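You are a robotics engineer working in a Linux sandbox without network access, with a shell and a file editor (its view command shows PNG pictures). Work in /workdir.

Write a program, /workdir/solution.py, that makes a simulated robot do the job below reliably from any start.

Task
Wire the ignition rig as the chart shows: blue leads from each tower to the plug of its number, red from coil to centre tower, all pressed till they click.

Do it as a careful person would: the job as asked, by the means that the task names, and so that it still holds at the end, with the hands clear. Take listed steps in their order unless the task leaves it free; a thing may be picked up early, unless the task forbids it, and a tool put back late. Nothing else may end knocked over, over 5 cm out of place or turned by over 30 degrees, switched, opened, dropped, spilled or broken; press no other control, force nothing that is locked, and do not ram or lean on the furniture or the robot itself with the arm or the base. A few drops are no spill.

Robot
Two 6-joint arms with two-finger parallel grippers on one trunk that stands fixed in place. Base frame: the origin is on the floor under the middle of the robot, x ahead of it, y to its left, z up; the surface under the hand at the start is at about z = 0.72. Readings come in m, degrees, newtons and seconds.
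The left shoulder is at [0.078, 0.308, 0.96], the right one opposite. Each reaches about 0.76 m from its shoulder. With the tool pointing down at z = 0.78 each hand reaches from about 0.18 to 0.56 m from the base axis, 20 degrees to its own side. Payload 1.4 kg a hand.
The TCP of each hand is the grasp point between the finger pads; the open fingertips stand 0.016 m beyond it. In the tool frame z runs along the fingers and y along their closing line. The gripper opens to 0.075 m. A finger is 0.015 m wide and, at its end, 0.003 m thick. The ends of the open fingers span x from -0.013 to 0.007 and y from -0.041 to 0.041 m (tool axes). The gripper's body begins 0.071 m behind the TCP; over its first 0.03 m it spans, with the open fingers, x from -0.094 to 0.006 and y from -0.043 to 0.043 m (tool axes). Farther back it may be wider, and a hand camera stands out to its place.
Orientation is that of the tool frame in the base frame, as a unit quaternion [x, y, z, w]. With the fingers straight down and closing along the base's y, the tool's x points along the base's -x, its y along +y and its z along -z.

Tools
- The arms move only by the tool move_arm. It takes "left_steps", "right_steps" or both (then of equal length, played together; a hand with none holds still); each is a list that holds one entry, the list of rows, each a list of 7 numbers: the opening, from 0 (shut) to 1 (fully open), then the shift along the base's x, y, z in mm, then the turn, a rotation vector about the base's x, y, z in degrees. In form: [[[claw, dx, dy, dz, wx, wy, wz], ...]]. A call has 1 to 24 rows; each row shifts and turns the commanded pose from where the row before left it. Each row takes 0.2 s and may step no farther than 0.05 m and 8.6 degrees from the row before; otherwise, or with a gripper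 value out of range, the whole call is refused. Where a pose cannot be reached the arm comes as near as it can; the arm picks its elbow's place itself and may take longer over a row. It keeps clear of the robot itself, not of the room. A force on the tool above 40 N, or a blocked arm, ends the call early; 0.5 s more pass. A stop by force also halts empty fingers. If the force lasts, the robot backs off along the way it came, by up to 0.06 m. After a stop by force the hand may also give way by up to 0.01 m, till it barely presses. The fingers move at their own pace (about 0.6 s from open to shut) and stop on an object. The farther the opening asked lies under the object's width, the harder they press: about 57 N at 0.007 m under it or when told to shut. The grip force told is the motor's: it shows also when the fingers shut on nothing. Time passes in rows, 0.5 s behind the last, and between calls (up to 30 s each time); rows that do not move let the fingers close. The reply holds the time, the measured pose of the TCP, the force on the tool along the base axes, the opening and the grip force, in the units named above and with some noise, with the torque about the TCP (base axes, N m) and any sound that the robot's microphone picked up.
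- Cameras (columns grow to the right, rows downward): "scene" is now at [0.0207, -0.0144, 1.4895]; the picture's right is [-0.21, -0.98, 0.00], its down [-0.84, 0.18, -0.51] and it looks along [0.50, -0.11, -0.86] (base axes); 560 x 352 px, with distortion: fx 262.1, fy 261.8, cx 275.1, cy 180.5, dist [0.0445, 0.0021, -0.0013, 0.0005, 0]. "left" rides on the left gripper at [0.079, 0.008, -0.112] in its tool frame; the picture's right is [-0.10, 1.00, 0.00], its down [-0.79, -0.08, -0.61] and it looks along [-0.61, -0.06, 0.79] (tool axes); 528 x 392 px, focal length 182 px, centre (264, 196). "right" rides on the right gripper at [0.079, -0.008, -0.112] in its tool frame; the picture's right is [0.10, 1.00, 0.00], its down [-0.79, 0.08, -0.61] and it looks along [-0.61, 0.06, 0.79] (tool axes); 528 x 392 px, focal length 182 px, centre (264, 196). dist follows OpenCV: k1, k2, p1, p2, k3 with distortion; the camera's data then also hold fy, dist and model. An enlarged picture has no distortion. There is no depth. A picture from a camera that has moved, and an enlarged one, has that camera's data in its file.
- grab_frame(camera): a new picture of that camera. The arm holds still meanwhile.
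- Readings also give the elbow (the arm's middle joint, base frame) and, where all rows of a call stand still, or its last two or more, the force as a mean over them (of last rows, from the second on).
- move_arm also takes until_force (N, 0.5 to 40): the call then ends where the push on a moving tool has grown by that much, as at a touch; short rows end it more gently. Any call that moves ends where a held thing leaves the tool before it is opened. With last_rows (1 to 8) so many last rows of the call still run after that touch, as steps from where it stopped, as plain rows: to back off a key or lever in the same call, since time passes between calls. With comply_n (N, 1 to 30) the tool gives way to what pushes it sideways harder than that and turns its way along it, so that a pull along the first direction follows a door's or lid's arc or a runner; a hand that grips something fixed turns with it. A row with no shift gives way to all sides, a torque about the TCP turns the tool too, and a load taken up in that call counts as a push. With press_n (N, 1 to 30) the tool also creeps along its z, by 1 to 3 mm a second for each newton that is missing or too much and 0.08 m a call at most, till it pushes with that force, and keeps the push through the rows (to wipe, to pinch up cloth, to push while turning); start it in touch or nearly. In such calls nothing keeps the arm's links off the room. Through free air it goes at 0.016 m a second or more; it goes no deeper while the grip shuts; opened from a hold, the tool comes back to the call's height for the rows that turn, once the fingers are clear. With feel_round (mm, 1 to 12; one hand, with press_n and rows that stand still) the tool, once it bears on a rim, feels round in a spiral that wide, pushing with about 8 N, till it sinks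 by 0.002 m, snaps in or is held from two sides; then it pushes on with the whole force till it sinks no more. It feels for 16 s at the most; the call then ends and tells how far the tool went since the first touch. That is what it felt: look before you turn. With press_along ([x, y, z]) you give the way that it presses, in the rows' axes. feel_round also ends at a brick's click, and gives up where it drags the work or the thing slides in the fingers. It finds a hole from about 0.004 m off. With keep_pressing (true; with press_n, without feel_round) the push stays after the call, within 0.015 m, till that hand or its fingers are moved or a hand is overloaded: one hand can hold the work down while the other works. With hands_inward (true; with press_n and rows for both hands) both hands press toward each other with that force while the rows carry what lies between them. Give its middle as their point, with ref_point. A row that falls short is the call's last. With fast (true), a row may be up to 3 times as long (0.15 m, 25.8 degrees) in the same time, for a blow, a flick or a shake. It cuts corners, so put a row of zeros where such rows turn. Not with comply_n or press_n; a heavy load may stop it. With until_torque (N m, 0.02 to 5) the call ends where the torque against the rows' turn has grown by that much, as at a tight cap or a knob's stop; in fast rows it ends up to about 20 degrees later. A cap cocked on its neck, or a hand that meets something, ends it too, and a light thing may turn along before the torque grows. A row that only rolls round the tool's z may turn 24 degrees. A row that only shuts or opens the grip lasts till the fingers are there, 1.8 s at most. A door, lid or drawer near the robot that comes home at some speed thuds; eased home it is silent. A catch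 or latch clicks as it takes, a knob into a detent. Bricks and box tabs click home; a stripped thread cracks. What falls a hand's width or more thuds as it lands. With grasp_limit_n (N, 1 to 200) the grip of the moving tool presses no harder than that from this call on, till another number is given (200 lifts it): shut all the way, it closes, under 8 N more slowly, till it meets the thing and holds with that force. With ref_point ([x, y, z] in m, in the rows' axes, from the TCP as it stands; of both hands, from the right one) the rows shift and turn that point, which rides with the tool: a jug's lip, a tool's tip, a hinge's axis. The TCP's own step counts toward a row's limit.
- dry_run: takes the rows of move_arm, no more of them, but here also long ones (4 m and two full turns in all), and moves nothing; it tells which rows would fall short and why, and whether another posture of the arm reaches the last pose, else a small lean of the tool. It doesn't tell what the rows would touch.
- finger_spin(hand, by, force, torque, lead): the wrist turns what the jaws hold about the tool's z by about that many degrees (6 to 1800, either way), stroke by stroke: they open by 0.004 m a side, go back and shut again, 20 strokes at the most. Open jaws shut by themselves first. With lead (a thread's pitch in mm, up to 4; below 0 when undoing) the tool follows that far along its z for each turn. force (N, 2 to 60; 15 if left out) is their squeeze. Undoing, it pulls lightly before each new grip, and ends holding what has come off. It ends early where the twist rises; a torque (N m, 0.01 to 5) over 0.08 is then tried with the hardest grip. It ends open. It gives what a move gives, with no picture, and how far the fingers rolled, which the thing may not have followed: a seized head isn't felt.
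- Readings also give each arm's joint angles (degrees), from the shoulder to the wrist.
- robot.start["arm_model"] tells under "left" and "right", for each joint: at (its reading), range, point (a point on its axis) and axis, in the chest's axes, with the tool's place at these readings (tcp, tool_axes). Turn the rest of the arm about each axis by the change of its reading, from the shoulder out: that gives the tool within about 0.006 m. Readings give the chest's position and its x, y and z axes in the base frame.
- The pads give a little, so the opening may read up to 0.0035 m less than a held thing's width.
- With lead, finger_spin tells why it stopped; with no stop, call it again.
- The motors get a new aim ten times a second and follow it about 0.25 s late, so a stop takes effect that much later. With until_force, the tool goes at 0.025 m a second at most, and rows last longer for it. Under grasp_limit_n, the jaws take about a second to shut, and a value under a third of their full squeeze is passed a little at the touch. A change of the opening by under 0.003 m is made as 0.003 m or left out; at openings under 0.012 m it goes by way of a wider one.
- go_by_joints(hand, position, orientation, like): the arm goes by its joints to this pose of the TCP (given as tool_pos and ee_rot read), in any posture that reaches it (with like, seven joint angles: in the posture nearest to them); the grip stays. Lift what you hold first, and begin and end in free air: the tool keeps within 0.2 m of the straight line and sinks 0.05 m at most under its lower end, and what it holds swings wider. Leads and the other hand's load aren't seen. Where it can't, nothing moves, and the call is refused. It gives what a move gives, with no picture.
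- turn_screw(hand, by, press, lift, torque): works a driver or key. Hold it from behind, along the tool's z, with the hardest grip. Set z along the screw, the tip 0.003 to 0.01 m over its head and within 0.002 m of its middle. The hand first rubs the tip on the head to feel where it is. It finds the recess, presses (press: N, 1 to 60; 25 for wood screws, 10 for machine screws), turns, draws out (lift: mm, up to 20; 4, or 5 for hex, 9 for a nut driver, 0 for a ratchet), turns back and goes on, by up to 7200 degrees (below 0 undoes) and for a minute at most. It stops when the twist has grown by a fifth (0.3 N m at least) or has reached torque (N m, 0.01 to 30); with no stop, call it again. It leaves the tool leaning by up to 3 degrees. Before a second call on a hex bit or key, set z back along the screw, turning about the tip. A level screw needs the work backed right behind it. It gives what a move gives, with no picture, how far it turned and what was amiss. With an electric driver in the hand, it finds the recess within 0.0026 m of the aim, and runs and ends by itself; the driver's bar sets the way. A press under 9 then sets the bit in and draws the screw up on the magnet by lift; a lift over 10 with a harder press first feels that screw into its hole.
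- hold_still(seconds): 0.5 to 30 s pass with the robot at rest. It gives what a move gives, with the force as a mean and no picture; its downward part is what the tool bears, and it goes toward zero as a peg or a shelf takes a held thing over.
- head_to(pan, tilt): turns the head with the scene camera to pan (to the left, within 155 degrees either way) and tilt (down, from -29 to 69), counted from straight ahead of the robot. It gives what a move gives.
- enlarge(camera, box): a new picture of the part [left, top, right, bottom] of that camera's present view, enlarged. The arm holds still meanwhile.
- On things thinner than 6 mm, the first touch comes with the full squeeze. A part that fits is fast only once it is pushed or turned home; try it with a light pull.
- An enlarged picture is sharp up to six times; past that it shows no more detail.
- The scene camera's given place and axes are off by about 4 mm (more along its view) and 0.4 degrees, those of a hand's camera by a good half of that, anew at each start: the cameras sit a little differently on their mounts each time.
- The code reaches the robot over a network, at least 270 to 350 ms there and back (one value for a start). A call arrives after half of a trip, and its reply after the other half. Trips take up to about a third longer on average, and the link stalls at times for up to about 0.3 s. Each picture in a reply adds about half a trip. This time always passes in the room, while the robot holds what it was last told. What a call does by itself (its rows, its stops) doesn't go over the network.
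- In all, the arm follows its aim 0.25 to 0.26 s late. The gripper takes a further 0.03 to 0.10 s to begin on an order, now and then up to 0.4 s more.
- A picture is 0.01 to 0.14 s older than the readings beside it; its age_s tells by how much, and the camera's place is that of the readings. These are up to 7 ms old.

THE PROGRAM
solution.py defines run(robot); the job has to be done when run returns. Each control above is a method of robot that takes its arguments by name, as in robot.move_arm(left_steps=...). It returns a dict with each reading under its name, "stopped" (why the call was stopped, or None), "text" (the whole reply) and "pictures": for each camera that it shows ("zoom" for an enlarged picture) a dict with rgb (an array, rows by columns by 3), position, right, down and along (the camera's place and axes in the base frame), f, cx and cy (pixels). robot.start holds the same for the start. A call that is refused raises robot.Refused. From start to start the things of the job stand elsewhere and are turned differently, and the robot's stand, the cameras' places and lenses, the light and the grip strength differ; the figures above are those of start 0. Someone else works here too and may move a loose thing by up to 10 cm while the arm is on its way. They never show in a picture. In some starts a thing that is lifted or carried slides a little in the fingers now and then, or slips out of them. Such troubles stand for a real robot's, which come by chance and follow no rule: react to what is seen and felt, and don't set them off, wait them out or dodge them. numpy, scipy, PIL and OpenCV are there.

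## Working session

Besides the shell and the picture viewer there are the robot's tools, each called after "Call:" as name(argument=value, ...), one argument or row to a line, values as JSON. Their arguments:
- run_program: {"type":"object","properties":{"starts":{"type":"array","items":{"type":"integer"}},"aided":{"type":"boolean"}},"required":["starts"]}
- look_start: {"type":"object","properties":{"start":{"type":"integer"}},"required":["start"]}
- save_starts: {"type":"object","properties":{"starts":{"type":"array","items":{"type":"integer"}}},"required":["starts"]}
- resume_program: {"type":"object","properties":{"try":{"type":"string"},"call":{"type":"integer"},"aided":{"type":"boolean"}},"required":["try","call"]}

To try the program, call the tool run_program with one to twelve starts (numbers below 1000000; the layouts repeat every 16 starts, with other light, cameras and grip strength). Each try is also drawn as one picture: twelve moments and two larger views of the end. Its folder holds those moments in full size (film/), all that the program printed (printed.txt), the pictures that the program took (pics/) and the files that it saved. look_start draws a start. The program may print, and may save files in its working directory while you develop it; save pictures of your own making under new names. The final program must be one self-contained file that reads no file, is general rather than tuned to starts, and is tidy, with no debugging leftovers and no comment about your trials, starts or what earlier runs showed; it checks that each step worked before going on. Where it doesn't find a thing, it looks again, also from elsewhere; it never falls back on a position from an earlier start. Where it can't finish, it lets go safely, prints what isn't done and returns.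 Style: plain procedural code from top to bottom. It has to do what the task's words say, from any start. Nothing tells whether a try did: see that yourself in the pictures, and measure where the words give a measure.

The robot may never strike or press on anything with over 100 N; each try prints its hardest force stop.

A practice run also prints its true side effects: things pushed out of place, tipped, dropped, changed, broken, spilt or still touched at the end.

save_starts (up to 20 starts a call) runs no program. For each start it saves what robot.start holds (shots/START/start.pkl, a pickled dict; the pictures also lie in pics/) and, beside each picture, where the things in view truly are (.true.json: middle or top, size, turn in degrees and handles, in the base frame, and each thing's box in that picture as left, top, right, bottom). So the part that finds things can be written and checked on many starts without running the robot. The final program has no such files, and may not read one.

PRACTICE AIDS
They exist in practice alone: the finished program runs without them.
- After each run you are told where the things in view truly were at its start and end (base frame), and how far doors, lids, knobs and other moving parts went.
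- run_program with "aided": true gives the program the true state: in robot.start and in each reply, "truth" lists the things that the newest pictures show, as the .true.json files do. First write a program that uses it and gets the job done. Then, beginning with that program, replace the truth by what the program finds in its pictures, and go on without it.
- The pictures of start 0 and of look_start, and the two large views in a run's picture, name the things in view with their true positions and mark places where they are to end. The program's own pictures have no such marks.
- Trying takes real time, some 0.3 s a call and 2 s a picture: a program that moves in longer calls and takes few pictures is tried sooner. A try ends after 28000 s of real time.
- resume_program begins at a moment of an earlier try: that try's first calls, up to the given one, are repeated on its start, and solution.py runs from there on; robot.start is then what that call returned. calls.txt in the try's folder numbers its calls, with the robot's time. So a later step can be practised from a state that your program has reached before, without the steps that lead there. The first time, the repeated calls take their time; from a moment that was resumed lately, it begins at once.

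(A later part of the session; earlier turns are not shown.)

```bash
cd /workdir; cat src/p1_head.py src/p2_cam.py src/p3_move.py
```

```text
"""Wire the ignition rig: six blue leads from tower to plug, the red one from coil to centre tower.

For each lead one hand lifts it off the bench by its cable. The other hand takes a dangling boot
along its pin, the first hand then takes the second boot likewise, and each hand presses its boot
into its socket. Lengths are in metres and angles in radians unless said otherwise.
"""
from itertools import combinations, permutations
from types import SimpleNamespace

import cv2
import numpy as np
from scipy import ndimage
from scipy.optimize import least_squares
from scipy.spatial import cKDTree
from scipy.spatial.transform import Rotation

cv2.setNumThreads(1)

# ---------------------------------------------------------------- the robot

SIDE = {"left": 1.0, "right": -1.0}
OTHER = {"left": "right", "right": "left"}
JOINT_LOW = np.radians([-100, -88, 22, -88, 2, -118])
JOINT_HIGH = np.radians([100, 118, 170, 88, 178, 118])
TCP_FROM_WRIST = np.array([0.044, 0.0, 0.1663])
FULL_OPENING = 0.075
UP = np.array([0.0, 0.0, 1.0])
# Balls that wrap a finger: x, y (outward from its pad), z, radius.
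FINGER_BALLS = np.array([
    [0.001, 0.0015, 0.0125, 0.0037], [-0.004, 0.0015, 0.0125, 0.0037],
    [0.001, 0.003, 0.004, 0.005], [-0.008, 0.003, 0.004, 0.005],
    [0.000, 0.004, -0.007, 0.007], [-0.013, 0.004, -0.007, 0.007],
    [-0.002, 0.006, -0.021, 0.009], [-0.020, 0.006, -0.021, 0.009],
    [-0.005, 0.009, -0.038, 0.012], [-0.033, 0.009, -0.038, 0.012],
    [-0.008, 0.012, -0.058, 0.015], [-0.041, 0.012, -0.058, 0.015], [-0.074, 0.012, -0.062, 0.015]])
# Balls that wrap the gripper's body, its motors, the camera and its bracket (tool frame).
HAND_BALLS = np.array(
    [[x, y, -0.085, 0.018] for x in (-0.009, -0.044, -0.079) for y in (-0.028, 0.0, 0.028)]
    + [[-0.044, 0.0, z, 0.034] for z in (-0.115, -0.145, -0.175)]
    + [[0.088, 0.0, -0.123, 0.021], [0.052, 0.0, -0.126, 0.013], [0.018, 0.0, -0.126, 0.013]])

# ---------------------------------------------------------------- the bench, in the rig's frame
# The origin is on the floor under the cap's middle and x points at the coil.

TABLE_Z = 0.72
SOCKETS = {"centre tower": (0.0, 0.0, 0.845), "coil": (0.118, 0.0, 0.833)}
for _place, _number in enumerate((1, 4, 2, 5, 3, 6)):  # the firing order, clockwise
    _angle = np.radians(-30 - 60 * _place)
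    SOCKETS["tower %d" % _number] = (0.042 * np.cos(_angle), 0.042 * np.sin(_angle), 0.825)
    SOCKETS["plug %d" % _number] = (0.075 - 0.075 * ((_number - 1) % 3), -0.12 if _number < 4 else 0.12, 0.789)
SOCKETS = {name: np.array(place) for name, place in SOCKETS.items()}
COLOURS = ("blue", "red")
# The leads whose cables stay on one side come first, and those that cross the rig last.
JOBS = [(("coil", "centre tower"), "red") if n == 0 else (("tower %d" % n, "plug %d" % n), "blue") for n in (1, 2, 5, 6, 0, 3, 4)]
RACK_HOLES = np.array([[x, y, 0.742] for x in (-0.109, 0.211)
                       for y in (0.301, 0.263, 0.225, 0.187, -0.187, -0.225, -0.263)])
LANDMARKS = np.vstack([list(SOCKETS.values()), RACK_HOLES])
TABLE = (-0.167, 0.55, -0.335, 1.3)
# Boxes (x from, x to, y from, y to, top) and upright cylinders (x, y, radius, top).
BOXES = np.array([
    TABLE + (TABLE_Z,), (-0.12, 0.152, -0.15, 0.15, 0.728),
    (-0.112, 0.098, 0.098, 0.142, 0.762), (-0.112, 0.098, -0.142, -0.098, 0.762),
    (-0.122, -0.096, 0.171, 0.317, 0.742), (0.198, 0.224, 0.171, 0.317, 0.742),
    (-0.122, -0.096, -0.279, -0.171, 0.742), (0.198, 0.224, -0.279, -0.171, 0.742),
    (-0.092, -0.05, -0.02, 0.02, 0.765),
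    (-0.12, 0.18, 0.355, 0.48, 0.725), (-0.11, 0.17, 0.37, 0.47, 0.76),
    (-0.14, 0.18, 0.5, 1.3, 0.85), (0.19, 0.55, 0.45, 1.3, 0.93), (0.27, 0.55, 0.47, 1.3, 1.1)])
CYLINDERS = np.array([(0.0, 0.0, 0.06, 0.798), (0.0, 0.0, 0.045, 0.806), (0.118, 0.0, 0.027, 0.812)]
                     + [(x, y, 0.0095, z) for x, y, z in SOCKETS.values()])
CHART_LEAN = 0.22
CHART_HEIGHT = 0.34

S = SimpleNamespace()  # all that the program knows about the present run


# ---------------------------------------------------------------- geometry

def unit(v):
    v = np.asarray(v, float)
    return v / np.maximum(np.linalg.norm(v, axis=-1, keepdims=True), 1e-12)


def norm(v):
    return np.linalg.norm(v, axis=-1)


def dot(a, b):
    return (np.asarray(a) * b).sum(-1)


def turn(axis, angle):
    """Rotation matrices about the coordinate axis 0, 1 or 2."""
    angle = np.asarray(angle, float)
    i, j = (axis + 1) % 3, (axis + 2) % 3
    R = np.zeros(angle.shape + (3, 3))
    R[..., axis, axis] = 1
    R[..., i, i] = R[..., j, j] = np.cos(angle)
    R[..., j, i] = np.sin(angle)
    R[..., i, j] = -R[..., j, i]
    return R


def rotation(vector):
    return Rotation.from_rotvec(vector).as_matrix()


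def rotvec(R):
    return Rotation.from_matrix(R).as_rotvec()


def pose(R, p):
    R, p = np.asarray(R, float), np.asarray(p, float)
    T = np.zeros(np.broadcast_shapes(R.shape[:-2], p.shape[:-1]) + (4, 4))
    T[..., :3, :3], T[..., :3, 3], T[..., 3, 3] = R, p, 1
    return T


def frame(z, x, p):
    """Pose at p with the given z axis and with its x axis as near to x as can be."""
    z = unit(z)
    x = unit(x - dot(x, z)[..., None] * z)
    x, z = np.broadcast_arrays(x, z)
    return pose(np.stack([x, np.cross(z, x), z], -1), p)


def inverse(T):
    R = np.swapaxes(T[..., :3, :3], -1, -2)
    return pose(R, -(R @ T[..., :3, 3:])[..., 0])


def carry(T, points):
    """Points given in the frame T, expressed in the frame that T is given in."""
    points = np.asarray(points, float)
    if points.ndim == 1:
        return T[..., :3, :3] @ points + T[..., :3, 3]
    return points @ np.swapaxes(T[..., :3, :3], -1, -2) + T[..., None, :3, 3]


def shifted(T, shift):
    return pose(T[..., :3, :3], T[..., :3, 3] + shift)


def nudge(six):
    return pose(rotation(six[3:]), six[:3])


def heading(angle):
    return np.stack([np.cos(angle), np.sin(angle), np.zeros_like(angle)], -1)


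def arm_chain(hand, q):
    """Tool pose, and the places of shoulder, elbow, wrist and wrist motor, for joint angles q."""
    s = SIDE[hand]
    R = turn(2, -s * q[..., 0])
    shoulder = np.array([0.06, 0.3 * s, 0.96]) + R @ [0.02, 0, 0]
    R = R @ turn(1, q[..., 1])
    elbow = shoulder + R @ [0, 0, 0.264]
    R = R @ turn(1, q[..., 2] - np.pi / 2)
    wrist = elbow + R @ [0.245, 0, 0.06]
    R = R @ turn(1, q[..., 3])
    centre = wrist + R @ [0.074, 0, 0]
    motor = centre + R @ [0, 0, 0.05]
    R = R @ turn(2, s * (q[..., 4] - np.pi / 2)) @ turn(0, -s * q[..., 5]) @ turn(1, np.pi / 2)
    return pose(R, centre + R @ TCP_FROM_WRIST), shoulder, elbow, wrist, motor


def forward(hand, q):
    return arm_chain(hand, q)[0]


def gravity_load(hand, q):
    """Rough torques (N m) that the arm's own weight puts on its joints."""
    T, _, elbow, wrist, motor = arm_chain(hand, q[..., None, :] + 1e-4 * np.eye(7, 6))
    energy = 9.8 * (1.25 * elbow + 0.7 * wrist + 0.35 * motor + carry(T, [-0.024, 0, -0.12]))[..., 2]
    return (energy[..., 6:] - energy[..., :6]) / 1e-4


def joints_for(hand, T):
    """Joint angles that put the tool at T; NaN where it is out of reach."""
    s = SIDE[hand]
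    R = T[..., :3, :3]
    w = T[..., :3, 3] - R @ TCP_FROM_WRIST - [0.06, 0.3 * s, 0.96]
    bearing = np.arctan2(w[..., 1], w[..., 0])
    M = turn(2, -bearing) @ R @ turn(1, -np.pi / 2)
    yaw = np.arcsin(np.clip(M[..., 1, 0], -1, 1))
    pitch = np.arctan2(-M[..., 2, 0], M[..., 0, 0])
    roll = np.arctan2(-M[..., 1, 2], M[..., 1, 1])
    out = np.hypot(w[..., 0], w[..., 1]) - 0.02 - 0.074 * np.cos(pitch)
    up = w[..., 2] + 0.074 * np.sin(pitch)
    upper, fore = 0.264, np.hypot(0.245, 0.06)
    c = (out ** 2 + up ** 2 - upper ** 2 - fore ** 2) / (2 * upper * fore)
    bend = np.arccos(np.where(np.abs(c) <= 1, c, np.nan))
    q2 = np.arctan2(out, up) - np.arctan2(fore * np.sin(bend), upper + fore * np.cos(bend))
    q3 = bend + np.arctan2(0.06, 0.245)
    return np.stack([-s * bearing, q2, q3, pitch - q2 - q3 + np.pi / 2, np.pi / 2 + s * yaw, -s * roll], -1)


def joint_room(hand, q):
    """How far the true joint angles q are from an end stop or from turning over backward; negative where out of reach."""
    read = q - S.calibration[OFFSETS[hand]]
    slope = read[..., 1] + read[..., 2]
    ahead = 0.264 * np.sin(read[..., 1]) + 0.245 * np.sin(slope) - 0.06 * np.cos(slope) + 0.074 * np.sin(slope + read[..., 3])
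    return np.nan_to_num(np.minimum(np.minimum(read - JOINT_LOW, JOINT_HIGH - read).min(-1), 4 * (ahead - 0.06)), nan=-9.0)


# ---------------------------------------------------------------- clearances

def hand_balls(opening):
    finger = FINGER_BALLS + [0, opening / 2, 0, 0]
    return np.vstack([finger, finger * [1, -1, 1, 1], HAND_BALLS])


def arm_balls(hand, q, opening):
    """Centres and radii of balls that wrap hand and arm; the fingers come first."""
    T, shoulder, elbow, wrist, motor = arm_chain(hand, q)
    balls = hand_balls(opening)
    links = [motor, wrist] + [elbow + t * (wrist - elbow) for t in (0.75, 0.5, 0.25, 0.0)]
    links += [shoulder + t * (elbow - shoulder) for t in (0.7, 0.4)]
    centres = np.concatenate([carry(T, balls[:, :3]), np.stack(links, -2)], -2)
    return centres, np.r_[balls[:, 3], 0.042, 0.048, 0.045, 0.045, 0.05, 0.06, 0.05, 0.05]


def body_balls(hand, q):
    """The balls of an arm without those of its fingers."""
    centres, radii = arm_balls(hand, q, 0.0)
    return centres[..., 2 * len(FINGER_BALLS):, :], radii[2 * len(FINGER_BALLS):]


def box_distance(dx, dy, dz):
    outside = np.sqrt(np.maximum(dx, 0) ** 2 + np.maximum(dy, 0) ** 2 + np.maximum(dz, 0) ** 2)
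    return outside + np.minimum(np.maximum(np.maximum(dx, dy), dz), 0)


def bench_distance(points):
    """Signed distance from base-frame points to the bench and all that stands on it."""
    x, y, z = np.moveaxis(to_rig(points).astype(np.float32), -1, 0)
    d = np.full(x.shape, 1.0, np.float32)
    for x0, x1, y0, y1, top in BOXES.astype(np.float32):
        d = np.minimum(d, box_distance(np.maximum(x0 - x, x - x1), np.maximum(y0 - y, y - y1), z - top))
    near = (np.abs(x - 0.02) < 0.22) & (np.abs(y) < 0.22) & (z < 0.96)
    xn, yn, zn = x[near][:, None], y[near][:, None], z[near][:, None]
    posts = np.vstack([CYLINDERS] + [np.r_[SOCKETS[name][:2], 0.009, SOCKETS[name][2] + 0.025] for name in S.plugged])
    radial = np.hypot(xn - posts[:, 0], yn - posts[:, 1]) - posts[:, 2]
    d[near] = np.minimum(d[near], box_distance(radial, -1.0, zn - posts[:, 3]).min(-1))
    cx, cy, yaw, half = S.chart
    ahead = (x - cx) * np.cos(yaw) + (y - cy) * np.sin(yaw)
    aside = (y - cy) * np.cos(yaw) - (x - cx) * np.sin(yaw)
    front = (z - TABLE_Z) * np.sin(CHART_LEAN) - ahead * np.cos(CHART_LEAN)
    return np.minimum(d, box_distance(front, np.abs(aside) - half, z - TABLE_Z - CHART_HEIGHT))


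def trunk_distance(points):
    """Signed distance to the plate that carries the arms and to the camera's mast."""
    x, y, z = np.moveaxis(points, -1, 0)
    plate = box_distance(np.abs(x - 0.035) - 0.12, np.abs(y) - 0.41, np.abs(z - 0.86) - 0.04)
    return np.minimum(plate, np.hypot(x + 0.03, y) - 0.08)


def room_gaps(hand, q, opening):
    """Gap between each ball of the arm and the fixed things."""
    centres, radii = arm_balls(hand, q, opening)
    d = np.minimum(bench_distance(centres), trunk_distance(centres)) - radii
    d[..., -2:] = np.maximum(d[..., -2:], 0.05)
    own = norm(centres[..., :-8, None, :] - centres[..., None, -2:, :]).min(-1) - radii[:-8] - 0.045
    d[..., :-8] = np.minimum(d[..., :-8], own)
    return d


def arms_gap(hand, q, opening, other_q, other_opening, leeway=0.0):
    """Smallest gap between the two arms, both where they are and where the robot reads them to be.

    Where the fingers are meant to meet, their tips count as thinner by the leeway.
    """
    gaps = []
    for part in (0, 1):
        a, ra = arm_balls(hand, q - part * S.calibration[OFFSETS[hand]], opening)
        b, rb = arm_balls(OTHER[hand], other_q - part * S.calibration[OFFSETS[OTHER[hand]]], other_opening)
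        for radii in (ra, rb):
            radii[:2 * len(FINGER_BALLS)] -= leeway * (1 + 2 * part) * np.tile(1 + FINGER_BALLS[:, 2] / 0.08, 2)
        square = dot(a, a)[..., :, None] + dot(b, b)[..., None, :] - 2 * a @ np.swapaxes(b, -1, -2)
        gaps.append((np.sqrt(np.maximum(square, 0)) - ra[:, None] - rb).min((-1, -2)))
    return np.minimum(*gaps)


def sight_gap(eye, target, centres, radii):
    """By how much the balls miss the line of sight from eye to target."""
    eye, span = np.asarray(eye)[..., None, :], (np.asarray(target) - eye)[..., None, :]
    t = np.clip(dot(centres - eye, span) / dot(span, span), 0, 1)
    return (norm(centres - eye - t[..., None] * span) - radii).min(-1)


# ---------------------------------------------------------------- cameras and calibration
# The calibration holds the rig's place (x, y, z, yaw), the scene camera's mounting error, and for
# each arm its joints' offsets, how they give under load, and its camera's mounting error.

SCENE_PART = slice(4, 10)
OFFSETS = {"left": slice(10, 16), "right": slice(28, 34)}
GIVE = {"left": slice(16, 22), "right": slice(34, 40)}
MOUNT_PART = {"left": slice(22, 28), "right": slice(40, 46)}
USUAL_GIVE = np.array([0.0, 0.0012, 0.001, 0.006, 0.009, 0.005])
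CALIBRATION_SPREAD = np.r_[0.05, 0.05, 0.002, 0.1, 0.004, 0.004, 0.006, [0.006] * 3,
                           np.tile(np.r_[[0.011] * 3, [0.03] * 3, 0.4 * USUAL_GIVE + 1e-5, [0.0025] * 3, [0.004] * 3], 2)]
SCENE_PLAY = np.r_[[0.0002] * 3, [0.0003] * 3]
JOINT_PLAY = np.array([0.003, 0.002, 0.002, 0.0026, 0.0026, 0.003])
MOUNT = {hand: frame([-0.6094, -0.06 * s, 0.7906], np.array([-0.098 * s, 0.9952, 0.0]), [0.0795, 0.0078 * s, -0.1116])
         for hand, s in SIDE.items()}


def rig_pose(calibration=None):
    c = S.calibration if calibration is None else calibration
    return pose(turn(2, c[3]), c[:3])


def to_rig(points):
    T = rig_pose()
    return (points - T[:3, 3]) @ T[:3, :3]


def socket_place(name):
    return carry(rig_pose(), SOCKETS[name])


def mount(hand, calibration=None):
    c = S.calibration if calibration is None else calibration
    return MOUNT[hand] @ nudge(c[MOUNT_PART[hand]])


def joint_error(hand, load, calibration):
    return calibration[OFFSETS[hand]] + (USUAL_GIVE + calibration[GIVE[hand]]) * load


def camera_pose(view, calibration, play=np.zeros(6)):
    if view.camera == "scene":
        return view.told @ nudge(calibration[SCENE_PART] + play)
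    q = view.joints + joint_error(view.camera, view.load, calibration) + play
    return forward(view.camera, q) @ mount(view.camera, calibration)


def make_view(camera, picture):
    """A picture with its camera's data; view.T is the calibrated pose of the camera."""
    told = frame(picture["along"], np.asarray(picture["right"], float), picture["position"])
    view = SimpleNamespace(camera=camera, rgb=np.asarray(picture["rgb"]), told=told, f=picture["f"],
                           centre=np.array([picture["cx"], picture["cy"]], float))
< truncated lines 344-544 >
... count < 10:
                continue
            S.calibration[:4] = place
            middle = carry(rig_pose(), [0.03, 0.02, 0.85]) - view.T[:3, 3]
            point_head(np.degrees(np.arctan2(middle[1], middle[0])), np.degrees(np.arctan2(-middle[2], norm(middle[:2]))))
            if register(look("scene", carry(rig_pose(), LANDMARKS[:14]), 0.025), 0.03, 8):
                register(look("scene", carry(rig_pose(), LANDMARKS), 0.025))
                return True
    return False


def point_head(pan, tilt):
    call("head_to", pan=float(pan), tilt=float(np.clip(tilt, -29, 69)))
    S.scene = make_view("scene", call("grab_frame", camera="scene")["pictures"]["scene"])


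def viewing_poses(hand, target, near, far, rise=(0.55, 1.0), count=6000):
    """Random joint angles, clear of everything, from which the hand's camera sees the target past its fingers."""
    up = S.random.uniform(*rise, (count, 1))
    away = heading(S.random.uniform(0, 2 * np.pi, count)) * np.sqrt(1 - up * up) + up * UP
    eye = target + away * S.random.uniform(near, far, (count, 1))
    sight = frame(-away, S.random.normal(size=(count, 3)), eye)
    sight = sight @ pose(turn(0, -S.random.uniform(0.38, 0.52, count)), np.zeros(3))
    q = joints_for(hand, sight @ inverse(mount(hand)))
    q = q[joint_room(hand, q) > 0.08][:400]
    clear = room_gaps(hand, q, FULL_OPENING).min(-1) > 0.055
    return q[clear & (arms_gap(hand, q, FULL_OPENING, joints(OTHER[hand]), FULL_OPENING) > 0.05)]


def calibrate_arm(hand):
    """Look at the rig from postures that differ as much as they can."""
    target = carry(rig_pose(), [0.02, 0.0, 0.81])
    options = viewing_poses(hand, target, 0.22, 0.4)
    visited, good = [joints(hand)], 0
    for _ in range(10):
        if good >= 6 or not len(options):
            break
        novelty = np.min([norm((options - q) * [1, 1, 1, 1, 1, 0.7]) for q in visited], 0)
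        q = options[novelty.argmax()]
        visited.append(q)
        if travel({hand: q}):
            view = look(hand, carry(rig_pose(), LANDMARKS[:14]), 0.03)
            good += register(view, 0.16 if good < 2 else 0.06, 7)
    return good >= 3


# ---------------------------------------------------------------- moving

USUAL_REST = np.radians([-40.0, -20.0, 100.0, 60.0, 90.0, 0.0])


def take_readings(reply):
    S.last = reply
    S.read = {hand: pose(Rotation.from_quat(reply[hand + "_ee_rot"]).as_matrix(), reply[hand + "_tool_pos"]) for hand in SIDE}


def call(name, **arguments):
    reply = getattr(S.robot, name)(**arguments)
    if "time_s" in reply:
        take_readings(reply)
    S.clicks += "snap" in str(reply.get("heard"))
    S.pops += "pop" in str(reply.get("heard"))
    return reply


def read_pose(hand):
    return S.read[hand]


def joints(hand):
    """The true joint angles of an arm."""
    q = joints_for(hand, read_pose(hand))
    if np.isnan(q).any():
        q = np.radians(S.last[hand + "_joint angles"])[[0, 1, 3, 4, 5, 6]]
    return q + joint_error(hand, gravity_load(hand, q), S.calibration)


def tool(hand):
    """The true pose of a hand's tool."""
    return forward(hand, joints(hand))


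def opening(hand):
    return S.last[hand + "_opening"]


def as_read(hand, q):
    """The tool's pose as the robot reads it at the true joint angles q."""
    return forward(hand, q - joint_error(hand, gravity_load(hand, q - S.calibration[OFFSETS[hand]]), S.calibration))


def play(paths, origin=None, **options):
    """Send each hand through its list of poses (as read), one to a row. Gives the reason for a stop, or None.

    The rows start from the measured pose, or from origin where the robot is known to aim elsewhere.
    """
    length = max(len(path) for path in paths.values())
    steps = {}
    for hand, path in paths.items():
        poses = np.array([read_pose(hand) if origin is None else origin] + list(path) + [path[-1]] * (length - len(path)))
        shifts = np.diff(poses[:, :3, 3], axis=0) * 1000
        turns = np.degrees(rotvec(poses[1:, :3, :3] @ np.swapaxes(poses[:-1, :3, :3], -1, -2)))
        claw = np.full((length, 1), np.clip(S.claw[hand] / FULL_OPENING, 0, 1))
        steps[hand + "_steps"] = np.hstack([claw, shifts, turns])
    parts = 1 + np.max([np.maximum(norm(rows[:, 1:4]) / 45, norm(rows[:, 4:]) / 8) for rows in steps.values()], 0).astype(int)
    for key, rows in steps.items():
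        steps[key] = np.repeat(np.c_[rows[:, 0], rows[:, 1:] / parts[:, None]], parts, 0).round(4).tolist()
    for first in range(0, parts.sum(), 24):
        reply = call("move_arm", **{key: [rows[first:first + 24]] for key, rows in steps.items()}, **options)
        if reply["stopped"]:
            return reply["stopped"]
    return None


def stay(hand, rows=1, **options):
    return play({hand: [read_pose(hand)] * rows}, **options)


def wait(seconds):
    call("hold_still", seconds=max(0.5, seconds))


def set_grip(hand, width, **options):
    S.claw[hand] = width
    stay(hand, **options)


def eased(count):
    """Fractions of a way for so many rows, slow at both ends."""
    t = np.arange(1, count + 1) / count
    return 0.4 * t + 0.6 * t * t * (3 - 2 * t)


def between(A, B, fractions):
    """Poses on the straight way from A to B."""
    t = np.asarray(fractions)[:, None]
    return pose(rotation(t * rotvec(B[:3, :3] @ A[:3, :3].T)) @ A[:3, :3], A[:3, 3] + t * (B[:3, 3] - A[:3, 3]))


def glide(goals, speed=0.1, **options):
    """Move the tools in straight lines to true poses."""
    ways = {hand: (read_pose(hand), as_read(hand, joints_for(hand, T))) for hand, T in goals.items()}
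    if any(np.isnan(B).any() for _, B in ways.values()):
        return "out of reach"
    count = max(max(norm(B[:3, 3] - A[:3, 3]) / (0.2 * speed), norm(rotvec(B[:3, :3] @ A[:3, :3].T)) / min(0.1, 1.2 * speed))
                for A, B in ways.values())
    return play({hand: between(A, B, eased(int(count) + 1)) for hand, (A, B) in ways.items()}, **options)


def settle(hand, T, point=np.zeros(3), tolerance=0.001, tries=4):
    """Correct the aim until a point of the tool has come to rest where the true pose T has it."""
    goal = as_read(hand, joints_for(hand, T))
    if np.isnan(goal).any():
        return False
    for attempt in range(tries + 1):
        now = read_pose(hand)
        shift, twist = carry(goal, point) - carry(now, point), rotvec(goal[:3, :3] @ now[:3, :3].T)
        if norm(shift) < tolerance and norm(twist) < 0.035:
            return True
        if attempt == tries or norm(shift) > 0.03 or norm(twist) > 0.25:
            return False
        R = rotation(0.5 * twist) @ now[:3, :3]
        if play({hand: [pose(R, carry(now, point) + 0.7 * shift - R @ point)]}):
            return False


def reach_for(hand, q, places, point=np.zeros(3)):
    """The joint angles q with shoulder and elbow changed so that a point of the tool comes to the places."""
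    q = q.copy()
    for _ in range(4):
        p = carry(forward(hand, q[:, None] + 1e-4 * np.eye(4, 6) * [1, 1, 1, 0, 0, 0]), point)
        J = (p[:, :3] - p[:, 3:]) / 1e-4
        q[:, :3] += np.linalg.solve(J @ np.swapaxes(J, 1, 2) + 1e-4 * np.eye(3), J @ (places - p[:, 3])[..., None])[..., 0]
    return q


def way_points(way, step, straight):
    """Configurations of both arms (rows of 2 x 6 angles) on a way through the given ones."""
    pieces = [np.linspace(a, b, int(np.abs(b - a).max() / step) + 2) for a, b in zip(way, way[1:])]
    for piece in pieces if straight else []:
        for k, hand in enumerate(SIDE):
            piece[:, k] = reach_for(hand, piece[:, k], np.linspace(*forward(hand, piece[[0, -1], k])[:, :3, 3], len(piece)))
    return np.concatenate([pieces[0][:1]] + [piece[1:] for piece in pieces])


def strand_gap(hand, q, width):
    """Gap between an arm and the cables that are already plugged."""
    if not len(S.strands):
        return np.ones(q.shape[:-1])
    centres, radii = arm_balls(hand, q, width)
    return (cKDTree(S.strands).query(centres, distance_upper_bound=0.12)[0].clip(max=1) - radii).min(-1)


def way_lack(way, moving, extra):
    """How much room a way of both arms lacks, beyond what its two ends lack."""
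    q = way_points(way, 0.07, extra is not None)
    width = {hand: max(opening(hand), S.claw[hand]) for hand in SIDE}
    gaps = [1.5 * (arms_gap("left", q[:, 0], width["left"], q[:, 1], width["right"]) - 0.03)]
    for k, hand in enumerate(SIDE):
        if hand in moving:
            gaps.append(room_gaps(hand, q[:, k], width[hand]).min(-1) - 0.035)
            gaps.append(strand_gap(hand, q[:, k], width[hand]) - 0.02)
            gaps.append(0.3 * np.minimum(joint_room(hand, q[:, k]), q[:, k, 2] - 0.3) - 0.01)
    if extra:
        gaps += list(extra(dict(zip(SIDE, (q[:, 0], q[:, 1])))))
    gaps, gone = np.array(gaps), np.r_[0, np.cumsum(np.abs(np.diff(q, axis=0)).max((1, 2)))]
    allowed = np.minimum(0, np.minimum(gaps[:, :1] + 0.05 * gone, gaps[:, -1:] + 0.05 * (gone[-1] - gone)))
    lack = np.maximum(allowed - gaps - 0.004, 0)
    return lack.max() + lack.sum(0).mean()


def find_way(start, end, moving, extra):
    """The least lack of room on a way from start to end, and the configurations of both arms on that way."""
    free = np.array([[hand in moving] for hand in SIDE])
    best = trial = (way_lack([start, end], moving, extra), [start, end])
    for attempt in range(600):
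        if best[0] <= 0.00002 * max(attempt - 50, 0):
            break
        phase = attempt % 150
        if phase < 35 or len(trial[1]) == 2:
            spread = 0.1 + 0.014 * min(phase, 35)
            vias = [start + (t + S.random.normal(0, spread / 3, (2, 1))) * (end - start) - [0, spread, spread / 2, 0, 0, 0]
                    + S.random.normal(0, spread, (2, 6)) for t in ((0.5,) if attempt < 14 else (0.25, 0.75))]
        else:
            vias = [q + S.random.normal(0, S.random.uniform(0.05, 0.35), (2, 6)) * (S.random.random((2, 6)) < 0.4) for q in trial[1][1:-1]]
        way = [start] + [np.where(free, np.clip(q, JOINT_LOW + 0.1, JOINT_HIGH - 0.1), start) for q in vias] + [end]
        lack = way_lack(way, moving, extra)
        if lack < trial[0] or phase == 0:
            trial = (lack, way)
        best = min(best, trial, key=lambda found: found[0])
    for _ in range(25 * (len(best[1]) > 2)):  # shorten the detour
        way = np.array(best[1])
        way[1:-1] += S.random.uniform(0, 0.3, (1, 2, 6)) * (np.linspace(start, end, len(way)) - way)[1:-1]
        best = min((way_lack(way, moving, extra), way), best, key=lambda found: found[0])
    say('   way', attempt, round(best[0], 3)) if attempt > 60 else 0
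    return best


def travel(goals, speed=0.2, extra=None, most_lack=0.02, **options):
    """Move to true joint angles on a way that keeps clear of things, and back again if something bars it.

    With a load, extra(q) gives its gaps, and the TCPs go in straight pieces.
    """
    start = np.array([joints(hand) for hand in SIDE])
    end = np.array([goals.get(hand, start[k]) for k, hand in enumerate(SIDE)])
    lack, way = (np.inf, None) if np.isnan(end).any() else find_way(start, end, goals, extra)
    if lack > most_lack:
        S.trail = (np.array([start, start]), list(goals))
        return False
    S.trail = (way_points(way, 0.005, extra is not None), list(goals))
    if run_along(*S.trail, min(speed, 0.07) if lack > 0.004 else speed, **options):
        return all(norm(joints(hand) - q) < 0.3 for hand, q in goals.items())
    S.stops += 1
    retrace()
    return False


def run_along(q, hands, speed, **options):
    """Move the hands through densely spaced configurations. Gives whether they got to the end."""
    poses = {hand: as_read(hand, q[:, k]) for k, hand in enumerate(SIDE) if hand in hands}
    cost = np.max([np.maximum(norm(np.diff(T[:, :3, 3], axis=0)) / (0.2 * min(speed, 0.17)),
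                              norm(rotvec(T[1:, :3, :3] @ np.swapaxes(T[:-1, :3, :3], -1, -2))) / min(0.1, 0.8 * speed))
                   for T in poses.values()], 0)
    cost = np.r_[0, np.cumsum(cost)]
    rows = np.minimum(np.searchsorted(cost, eased(int(cost[-1]) + 2) * cost[-1] - 1e-9), len(q) - 1)
    return not play({hand: T[rows] for hand, T in poses.items()}, **options)


def retrace():
    """Go back along the last way, which frees whatever was caught on it."""
    q, hands = S.trail
    reached = norm(q - [joints(hand) for hand in SIDE]).sum(1).argmin()
    say('retrace', reached, len(q))
    return run_along(q[max(reached, 1)::-1], hands, 0.1)


def draw_to(hand, goal, speed, **options):
    """Bring a hand to about a place, as straight as the arm allows."""
    now = joints(hand)
    q = now + S.random.normal(0, 0.4, (300, 6)) * [0, 0, 0, 1, 0.5, 0.5] - (goal - tool(hand)[:3, 3])[2] * np.array([0, 1.2, 0.3, 0, 0, 0])
    q = reach_for(hand, q, goal + S.random.normal(0, 0.025, (300, 3)))
    cost = (10 * norm(forward(hand, q)[:, :3, 3] - goal) + 0.3 * norm(q - now)
            + 20 * np.maximum(0.15 - np.minimum(joint_room(hand, q), q[:, 2] - 0.35), 0)
            + 50 * np.maximum(0.04 - room_gaps(hand, q, 0.0).min(-1), 0))
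    return travel({hand: q[cost.argmin()]}, speed, lambda q: (), **options)


def choose_rests():
    """For each arm a high posture that leaves the scene camera a free view of the bench."""
    bench = carry(rig_pose(), [[x, y, 0.73] for x in (-0.14, 0.05, 0.3) for y in np.arange(-0.33, 0.4, 0.06)])
    for hand in SIDE:
        q = np.clip(USUAL_REST + S.random.normal(0, 0.3, (400, 6)) * [1.3, 0.6, 1, 1, 0.5, 0], JOINT_LOW + 0.15, JOINT_HIGH - 0.15)
        q = q[(room_gaps(hand, q, FULL_OPENING).min(-1) > 0.045) & (q[:, 1] > -0.65)]
        centres, radii = arm_balls(hand, q, FULL_OPENING)
        gap = sight_gap(camera_now("scene")[:3, 3], bench, centres[:, None], radii).min(-1)
        S.rest[hand] = q[(np.minimum(gap, 0.02) - 0.02 * norm(q - USUAL_REST)).argmax()]


def rest(*hands):
    """Bring hands to their rests; one that finds no way there first rises as far as it can."""
    for hand in hands:
        for most_lack in (0.012, 0.02, 0.03):
            if norm(joints(hand) - S.rest[hand]) < 0.1 or travel({hand: S.rest[hand]}, most_lack=most_lack):
                break
            say('no rest', hand, most_lack)
            draw_to(hand, tool(hand)[:3, 3] + 0.12 * UP, 0.07)


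def begin(robot):
    S.robot = robot
    take_readings(robot.start)
    S.random = np.random.default_rng(0)
    S.calibration = np.zeros(len(CALIBRATION_SPREAD))
    S.calibration[0] = 0.5
    S.covariance = np.diag(CALIBRATION_SPREAD ** 2)
    S.claw = {hand: FULL_OPENING for hand in SIDE}
    S.rest = {hand: USUAL_REST for hand in SIDE}
    S.hand_view = make_view("left", robot.start["pictures"]["left"])
    S.chart = (0.23, 0.0, 0.0, 0.3)
    S.plugged = {}
    S.held = {}
    S.plans = {}
    S.clicks = S.pops = S.stops = S.tangles = 0
    S.missed, S.unclicked = [], []
    S.strands = S.loose = S.seen_before = S.in_the_way = np.zeros((0, 3))
```

```bash
cd /workdir; sed -n 1,205p src/p2_cam.py
```

```text
# ---------------------------------------------------------------- cameras and calibration
# The calibration holds the rig's place (x, y, z, yaw), the scene camera's mounting error, and for
# each arm its joints' offsets, how they give under load, and its camera's mounting error.

SCENE_PART = slice(4, 10)
OFFSETS = {"left": slice(10, 16), "right": slice(28, 34)}
GIVE = {"left": slice(16, 22), "right": slice(34, 40)}
MOUNT_PART = {"left": slice(22, 28), "right": slice(40, 46)}
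USUAL_GIVE = np.array([0.0, 0.0012, 0.001, 0.006, 0.009, 0.005])
CALIBRATION_SPREAD = np.r_[0.05, 0.05, 0.002, 0.1, 0.004, 0.004, 0.006, [0.006] * 3,
                           np.tile(np.r_[[0.011] * 3, [0.03] * 3, 0.4 * USUAL_GIVE + 1e-5, [0.0025] * 3, [0.004] * 3], 2)]
SCENE_PLAY = np.r_[[0.0002] * 3, [0.0003] * 3]
JOINT_PLAY = np.array([0.003, 0.002, 0.002, 0.0026, 0.0026, 0.003])
MOUNT = {hand: frame([-0.6094, -0.06 * s, 0.7906], np.array([-0.098 * s, 0.9952, 0.0]), [0.0795, 0.0078 * s, -0.1116])
         for hand, s in SIDE.items()}


def rig_pose(calibration=None):
    c = S.calibration if calibration is None else calibration
    return pose(turn(2, c[3]), c[:3])


def to_rig(points):
    T = rig_pose()
    return (points - T[:3, 3]) @ T[:3, :3]


def socket_place(name):
    return carry(rig_pose(), SOCKETS[name])


def mount(hand, calibration=None):
    c = S.calibration if calibration is None else calibration
    return MOUNT[hand] @ nudge(c[MOUNT_PART[hand]])


def joint_error(hand, load, calibration):
    return calibration[OFFSETS[hand]] + (USUAL_GIVE + calibration[GIVE[hand]]) * load


def camera_pose(view, calibration, play=np.zeros(6)):
    if view.camera == "scene":
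        return view.told @ nudge(calibration[SCENE_PART] + play)
    q = view.joints + joint_error(view.camera, view.load, calibration) + play
    return forward(view.camera, q) @ mount(view.camera, calibration)


def make_view(camera, picture):
    """A picture with its camera's data; view.T is the calibrated pose of the camera."""
    told = frame(picture["along"], np.asarray(picture["right"], float), picture["position"])
    view = SimpleNamespace(camera=camera, rgb=np.asarray(picture["rgb"]), told=told, f=picture["f"],
                           centre=np.array([picture["cx"], picture["cy"]], float))
    view.size = np.array(view.rgb.shape[1::-1])
    view.slack = 0.0012 if camera == "scene" else 0.003
    if camera != "scene":
        view.joints = joints_for(camera, told @ inverse(MOUNT[camera]))
        view.load = gravity_load(camera, view.joints)
    view.T = camera_pose(view, S.calibration)
    return view


def project(view, points, T=None):
    T = view.T if T is None else T
    local = (np.asarray(points, float) - T[:3, 3]) @ T[:3, :3]
    return view.centre + view.f * local[..., :2] / np.maximum(local[..., 2:], 1e-3)


def depth(view, points):
    return (points - view.T[:3, 3]) @ view.T[:3, 2]


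def rays(view, pixels):
    flat = (np.asarray(pixels, float) - view.centre) / view.f
    return unit(np.concatenate([flat, np.ones(flat.shape[:-1] + (1,))], -1) @ view.T[:3, :3].T)


def at_height(view, pixels, z):
    d = rays(view, pixels)
    return view.T[:3, 3] + d * (z - view.T[2, 3]) / np.minimum(d[..., 2:], -1e-3)


def inside(view, pixels, border=0):
    return ((pixels >= border) & (pixels <= view.size - 1 - border)).all(-1)


def sample(image, pixels, outside=0.0):
    """Bilinear samples of a float32 image at an array of pixel positions."""
    flat = np.asarray(pixels, np.float32).reshape(-1, 2)
    count = len(flat)
    flat = np.vstack([flat, np.zeros((1024 - count % 1024, 2), np.float32)]).reshape(-1, 1024, 2)
    got = cv2.remap(image, flat, None, cv2.INTER_LINEAR, borderValue=(outside,) * 4)
    return got.reshape((-1,) + image.shape[2:])[:count].reshape(np.shape(pixels)[:-1] + image.shape[2:])


def camera_now(camera):
    if camera == "scene":
        return S.scene.told @ nudge(S.calibration[SCENE_PART])
    return tool(camera) @ mount(camera)


def look(camera, points, margin, most=6.0):
    """An enlarged picture that holds the points with a margin around them."""
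    whole = S.scene if camera == "scene" else S.hand_view
    points = np.reshape(points, (-1, 3))
    T = camera_now(camera)
    pixels = np.clip(project(whole, points, T), 0, whole.size)
    pad = margin * whole.f / np.maximum((points - T[:3, 3]) @ T[:3, 2], 0.05)[:, None]
    low, high = (pixels - pad).min(0), (pixels + pad).max(0)
    size = whole.size * np.clip(((high - low) / whole.size).max(), 1 / most, 1.0)
    corner = np.clip((low + high - size) / 2, 0, whole.size - size)
    box = [int(round(v)) for v in np.r_[corner, corner + size]]
    view = make_view(camera, call("enlarge", camera=camera, box=box)["pictures"]["zoom"])
    view.scale = view.f / max(depth(view, points).mean(), 0.05)  # pixels to the metre
    if camera != "scene":  # the camera's place is newer than the arm's last reading
        S.read[camera] = view.told @ inverse(MOUNT[camera])
    return view


def in_sight(camera, point):
    """Whether a camera has the point in its picture, with no part of the robot in the way."""
    whole, T = S.scene if camera == "scene" else S.hand_view, camera_now(camera)
    eye = T[:3, 3] + 0.04 * unit(point - T[:3, 3])
    clear = all(sight_gap(eye, point, *arm_balls(hand, joints(hand), opening(hand))) > 0 for hand in SIDE)
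    return clear and dot(point - eye, T[:3, 2]) > 0 and inside(whole, project(whole, point, T), 12)


def dark_holes(view):
    """Dark ellipses in a picture, as rows of x, y and longer diameter in pixels."""
    grey = cv2.GaussianBlur(view.rgb.max(2).astype(np.float32), (0, 0), 0.6)
    groups = []
    for level in (28, 36, 46, 58, 72, 88, 105, 125, 150, 175):
        contours, tree = cv2.findContours((grey < level).astype(np.uint8), cv2.RETR_CCOMP, cv2.CHAIN_APPROX_NONE)
        for k, contour in enumerate(contours):
            if tree[0, k, 3] >= 0 or not 8 <= len(contour) <= 330:
                continue
            (x, y), (a, b), _ = cv2.fitEllipse(contour)
            if not (min(a, b) >= max(3, 0.3 * max(a, b)) and 0.9 < cv2.contourArea(contour) / (np.pi * a * b / 4) < 1.1):
                continue
            same = [g for g in groups if abs(g[0][0] - x) + abs(g[0][1] - y) < 0.3 * g[0][2] + 1]
            if same:
                same[0].append((x, y, max(a, b) + 1))
            else:
                groups.append([(x, y, max(a, b) + 1)])
    return np.array([g[len(g) // 2] for g in groups if len(g) >= 2]).reshape(-1, 3)


def pair_up(pixels, holes, tolerance):
    """Indices of the expected pixels that have a hole near them, and of those holes."""
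    d = norm(pixels[:, None] - holes[None, :, :2])
    near = np.flatnonzero(d.min(1) < tolerance)
    return near, d.argmin(1)[near]


def slopes(function, x, step=1e-5):
    value = function(x)
    return value, np.stack([(function(x + step * e) - value) / step for e in np.eye(len(x))], -1)


def update_calibration(measure, noise, extra_spread):
    """Iterated Kalman update; measure(calibration, extra) gives residuals that should vanish."""
    count = len(S.calibration)
    prior = np.r_[S.calibration, 0 * extra_spread]
    P = np.diag(np.r_[np.zeros(count), extra_spread ** 2])
    P[:count, :count] = S.covariance
    x = prior.copy()
    for _ in range(3):
        r, J = slopes(lambda v: measure(v[:count], v[count:]), x)
        innovation = J @ P @ J.T + noise ** 2 * np.eye(len(r))
        gain = np.linalg.solve(innovation, J @ P).T
        surprise = J @ (x - prior) - r
        x = prior + gain @ surprise
    if surprise @ np.linalg.solve(innovation, surprise) > 4 * len(r) + 40:
        return None
    S.calibration = x[:count]
    P = (P - gain @ J @ P)[:count, :count]
    S.covariance = (P + P.T) / 2
    return x[count:]


def register(view, search=0.02, least=5):
    """Match the rig's holes in a picture, refine the calibration and pin the picture's pose to the rig."""
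    holes = dark_holes(view)
    marks = carry(rig_pose(), LANDMARKS)
    expected = project(view, marks)
    if len(holes) < least:
        return False
    best = (np.array([], int),) * 2
    for k in np.flatnonzero(inside(view, expected, -search * view.f)):
        for hole in holes[norm(holes[:, :2] - expected[k]) < search * view.f]:
            seen, aimed = rays(view, hole[:2]), rays(view, expected[k])
            for roll in (0.0,) if search < 0.05 else (0.0, -0.03, 0.03, -0.06, 0.06):
                T = pose(rotation(np.cross(seen, aimed) + roll * aimed) @ view.T[:3, :3], view.T[:3, 3])
                pairs = pair_up(project(view, marks, T), holes, min(0.015, search / 2) * view.f)
                if len(pairs[0]) > len(best[0]):
                    best = pairs
    i, j = best
    leeway = search * np.r_[[0.1] * 3, [0.5] * 3]
    for tolerance in (0.01 * view.f + 1, 0.003 * view.f + 1, 1.2):
        if len(i) < least:
            return False
        fit = least_squares(lambda e: np.r_[(project(view, marks[i], view.T @ nudge(e)) - holes[j, :2]).ravel() / 0.4,
                                            e / leeway], np.zeros(6), loss="soft_l1", x_scale=0.01)
        i, j = pair_up(project(view, marks, view.T @ nudge(fit.x)), holes, tolerance)
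    if len(i) < least:
```

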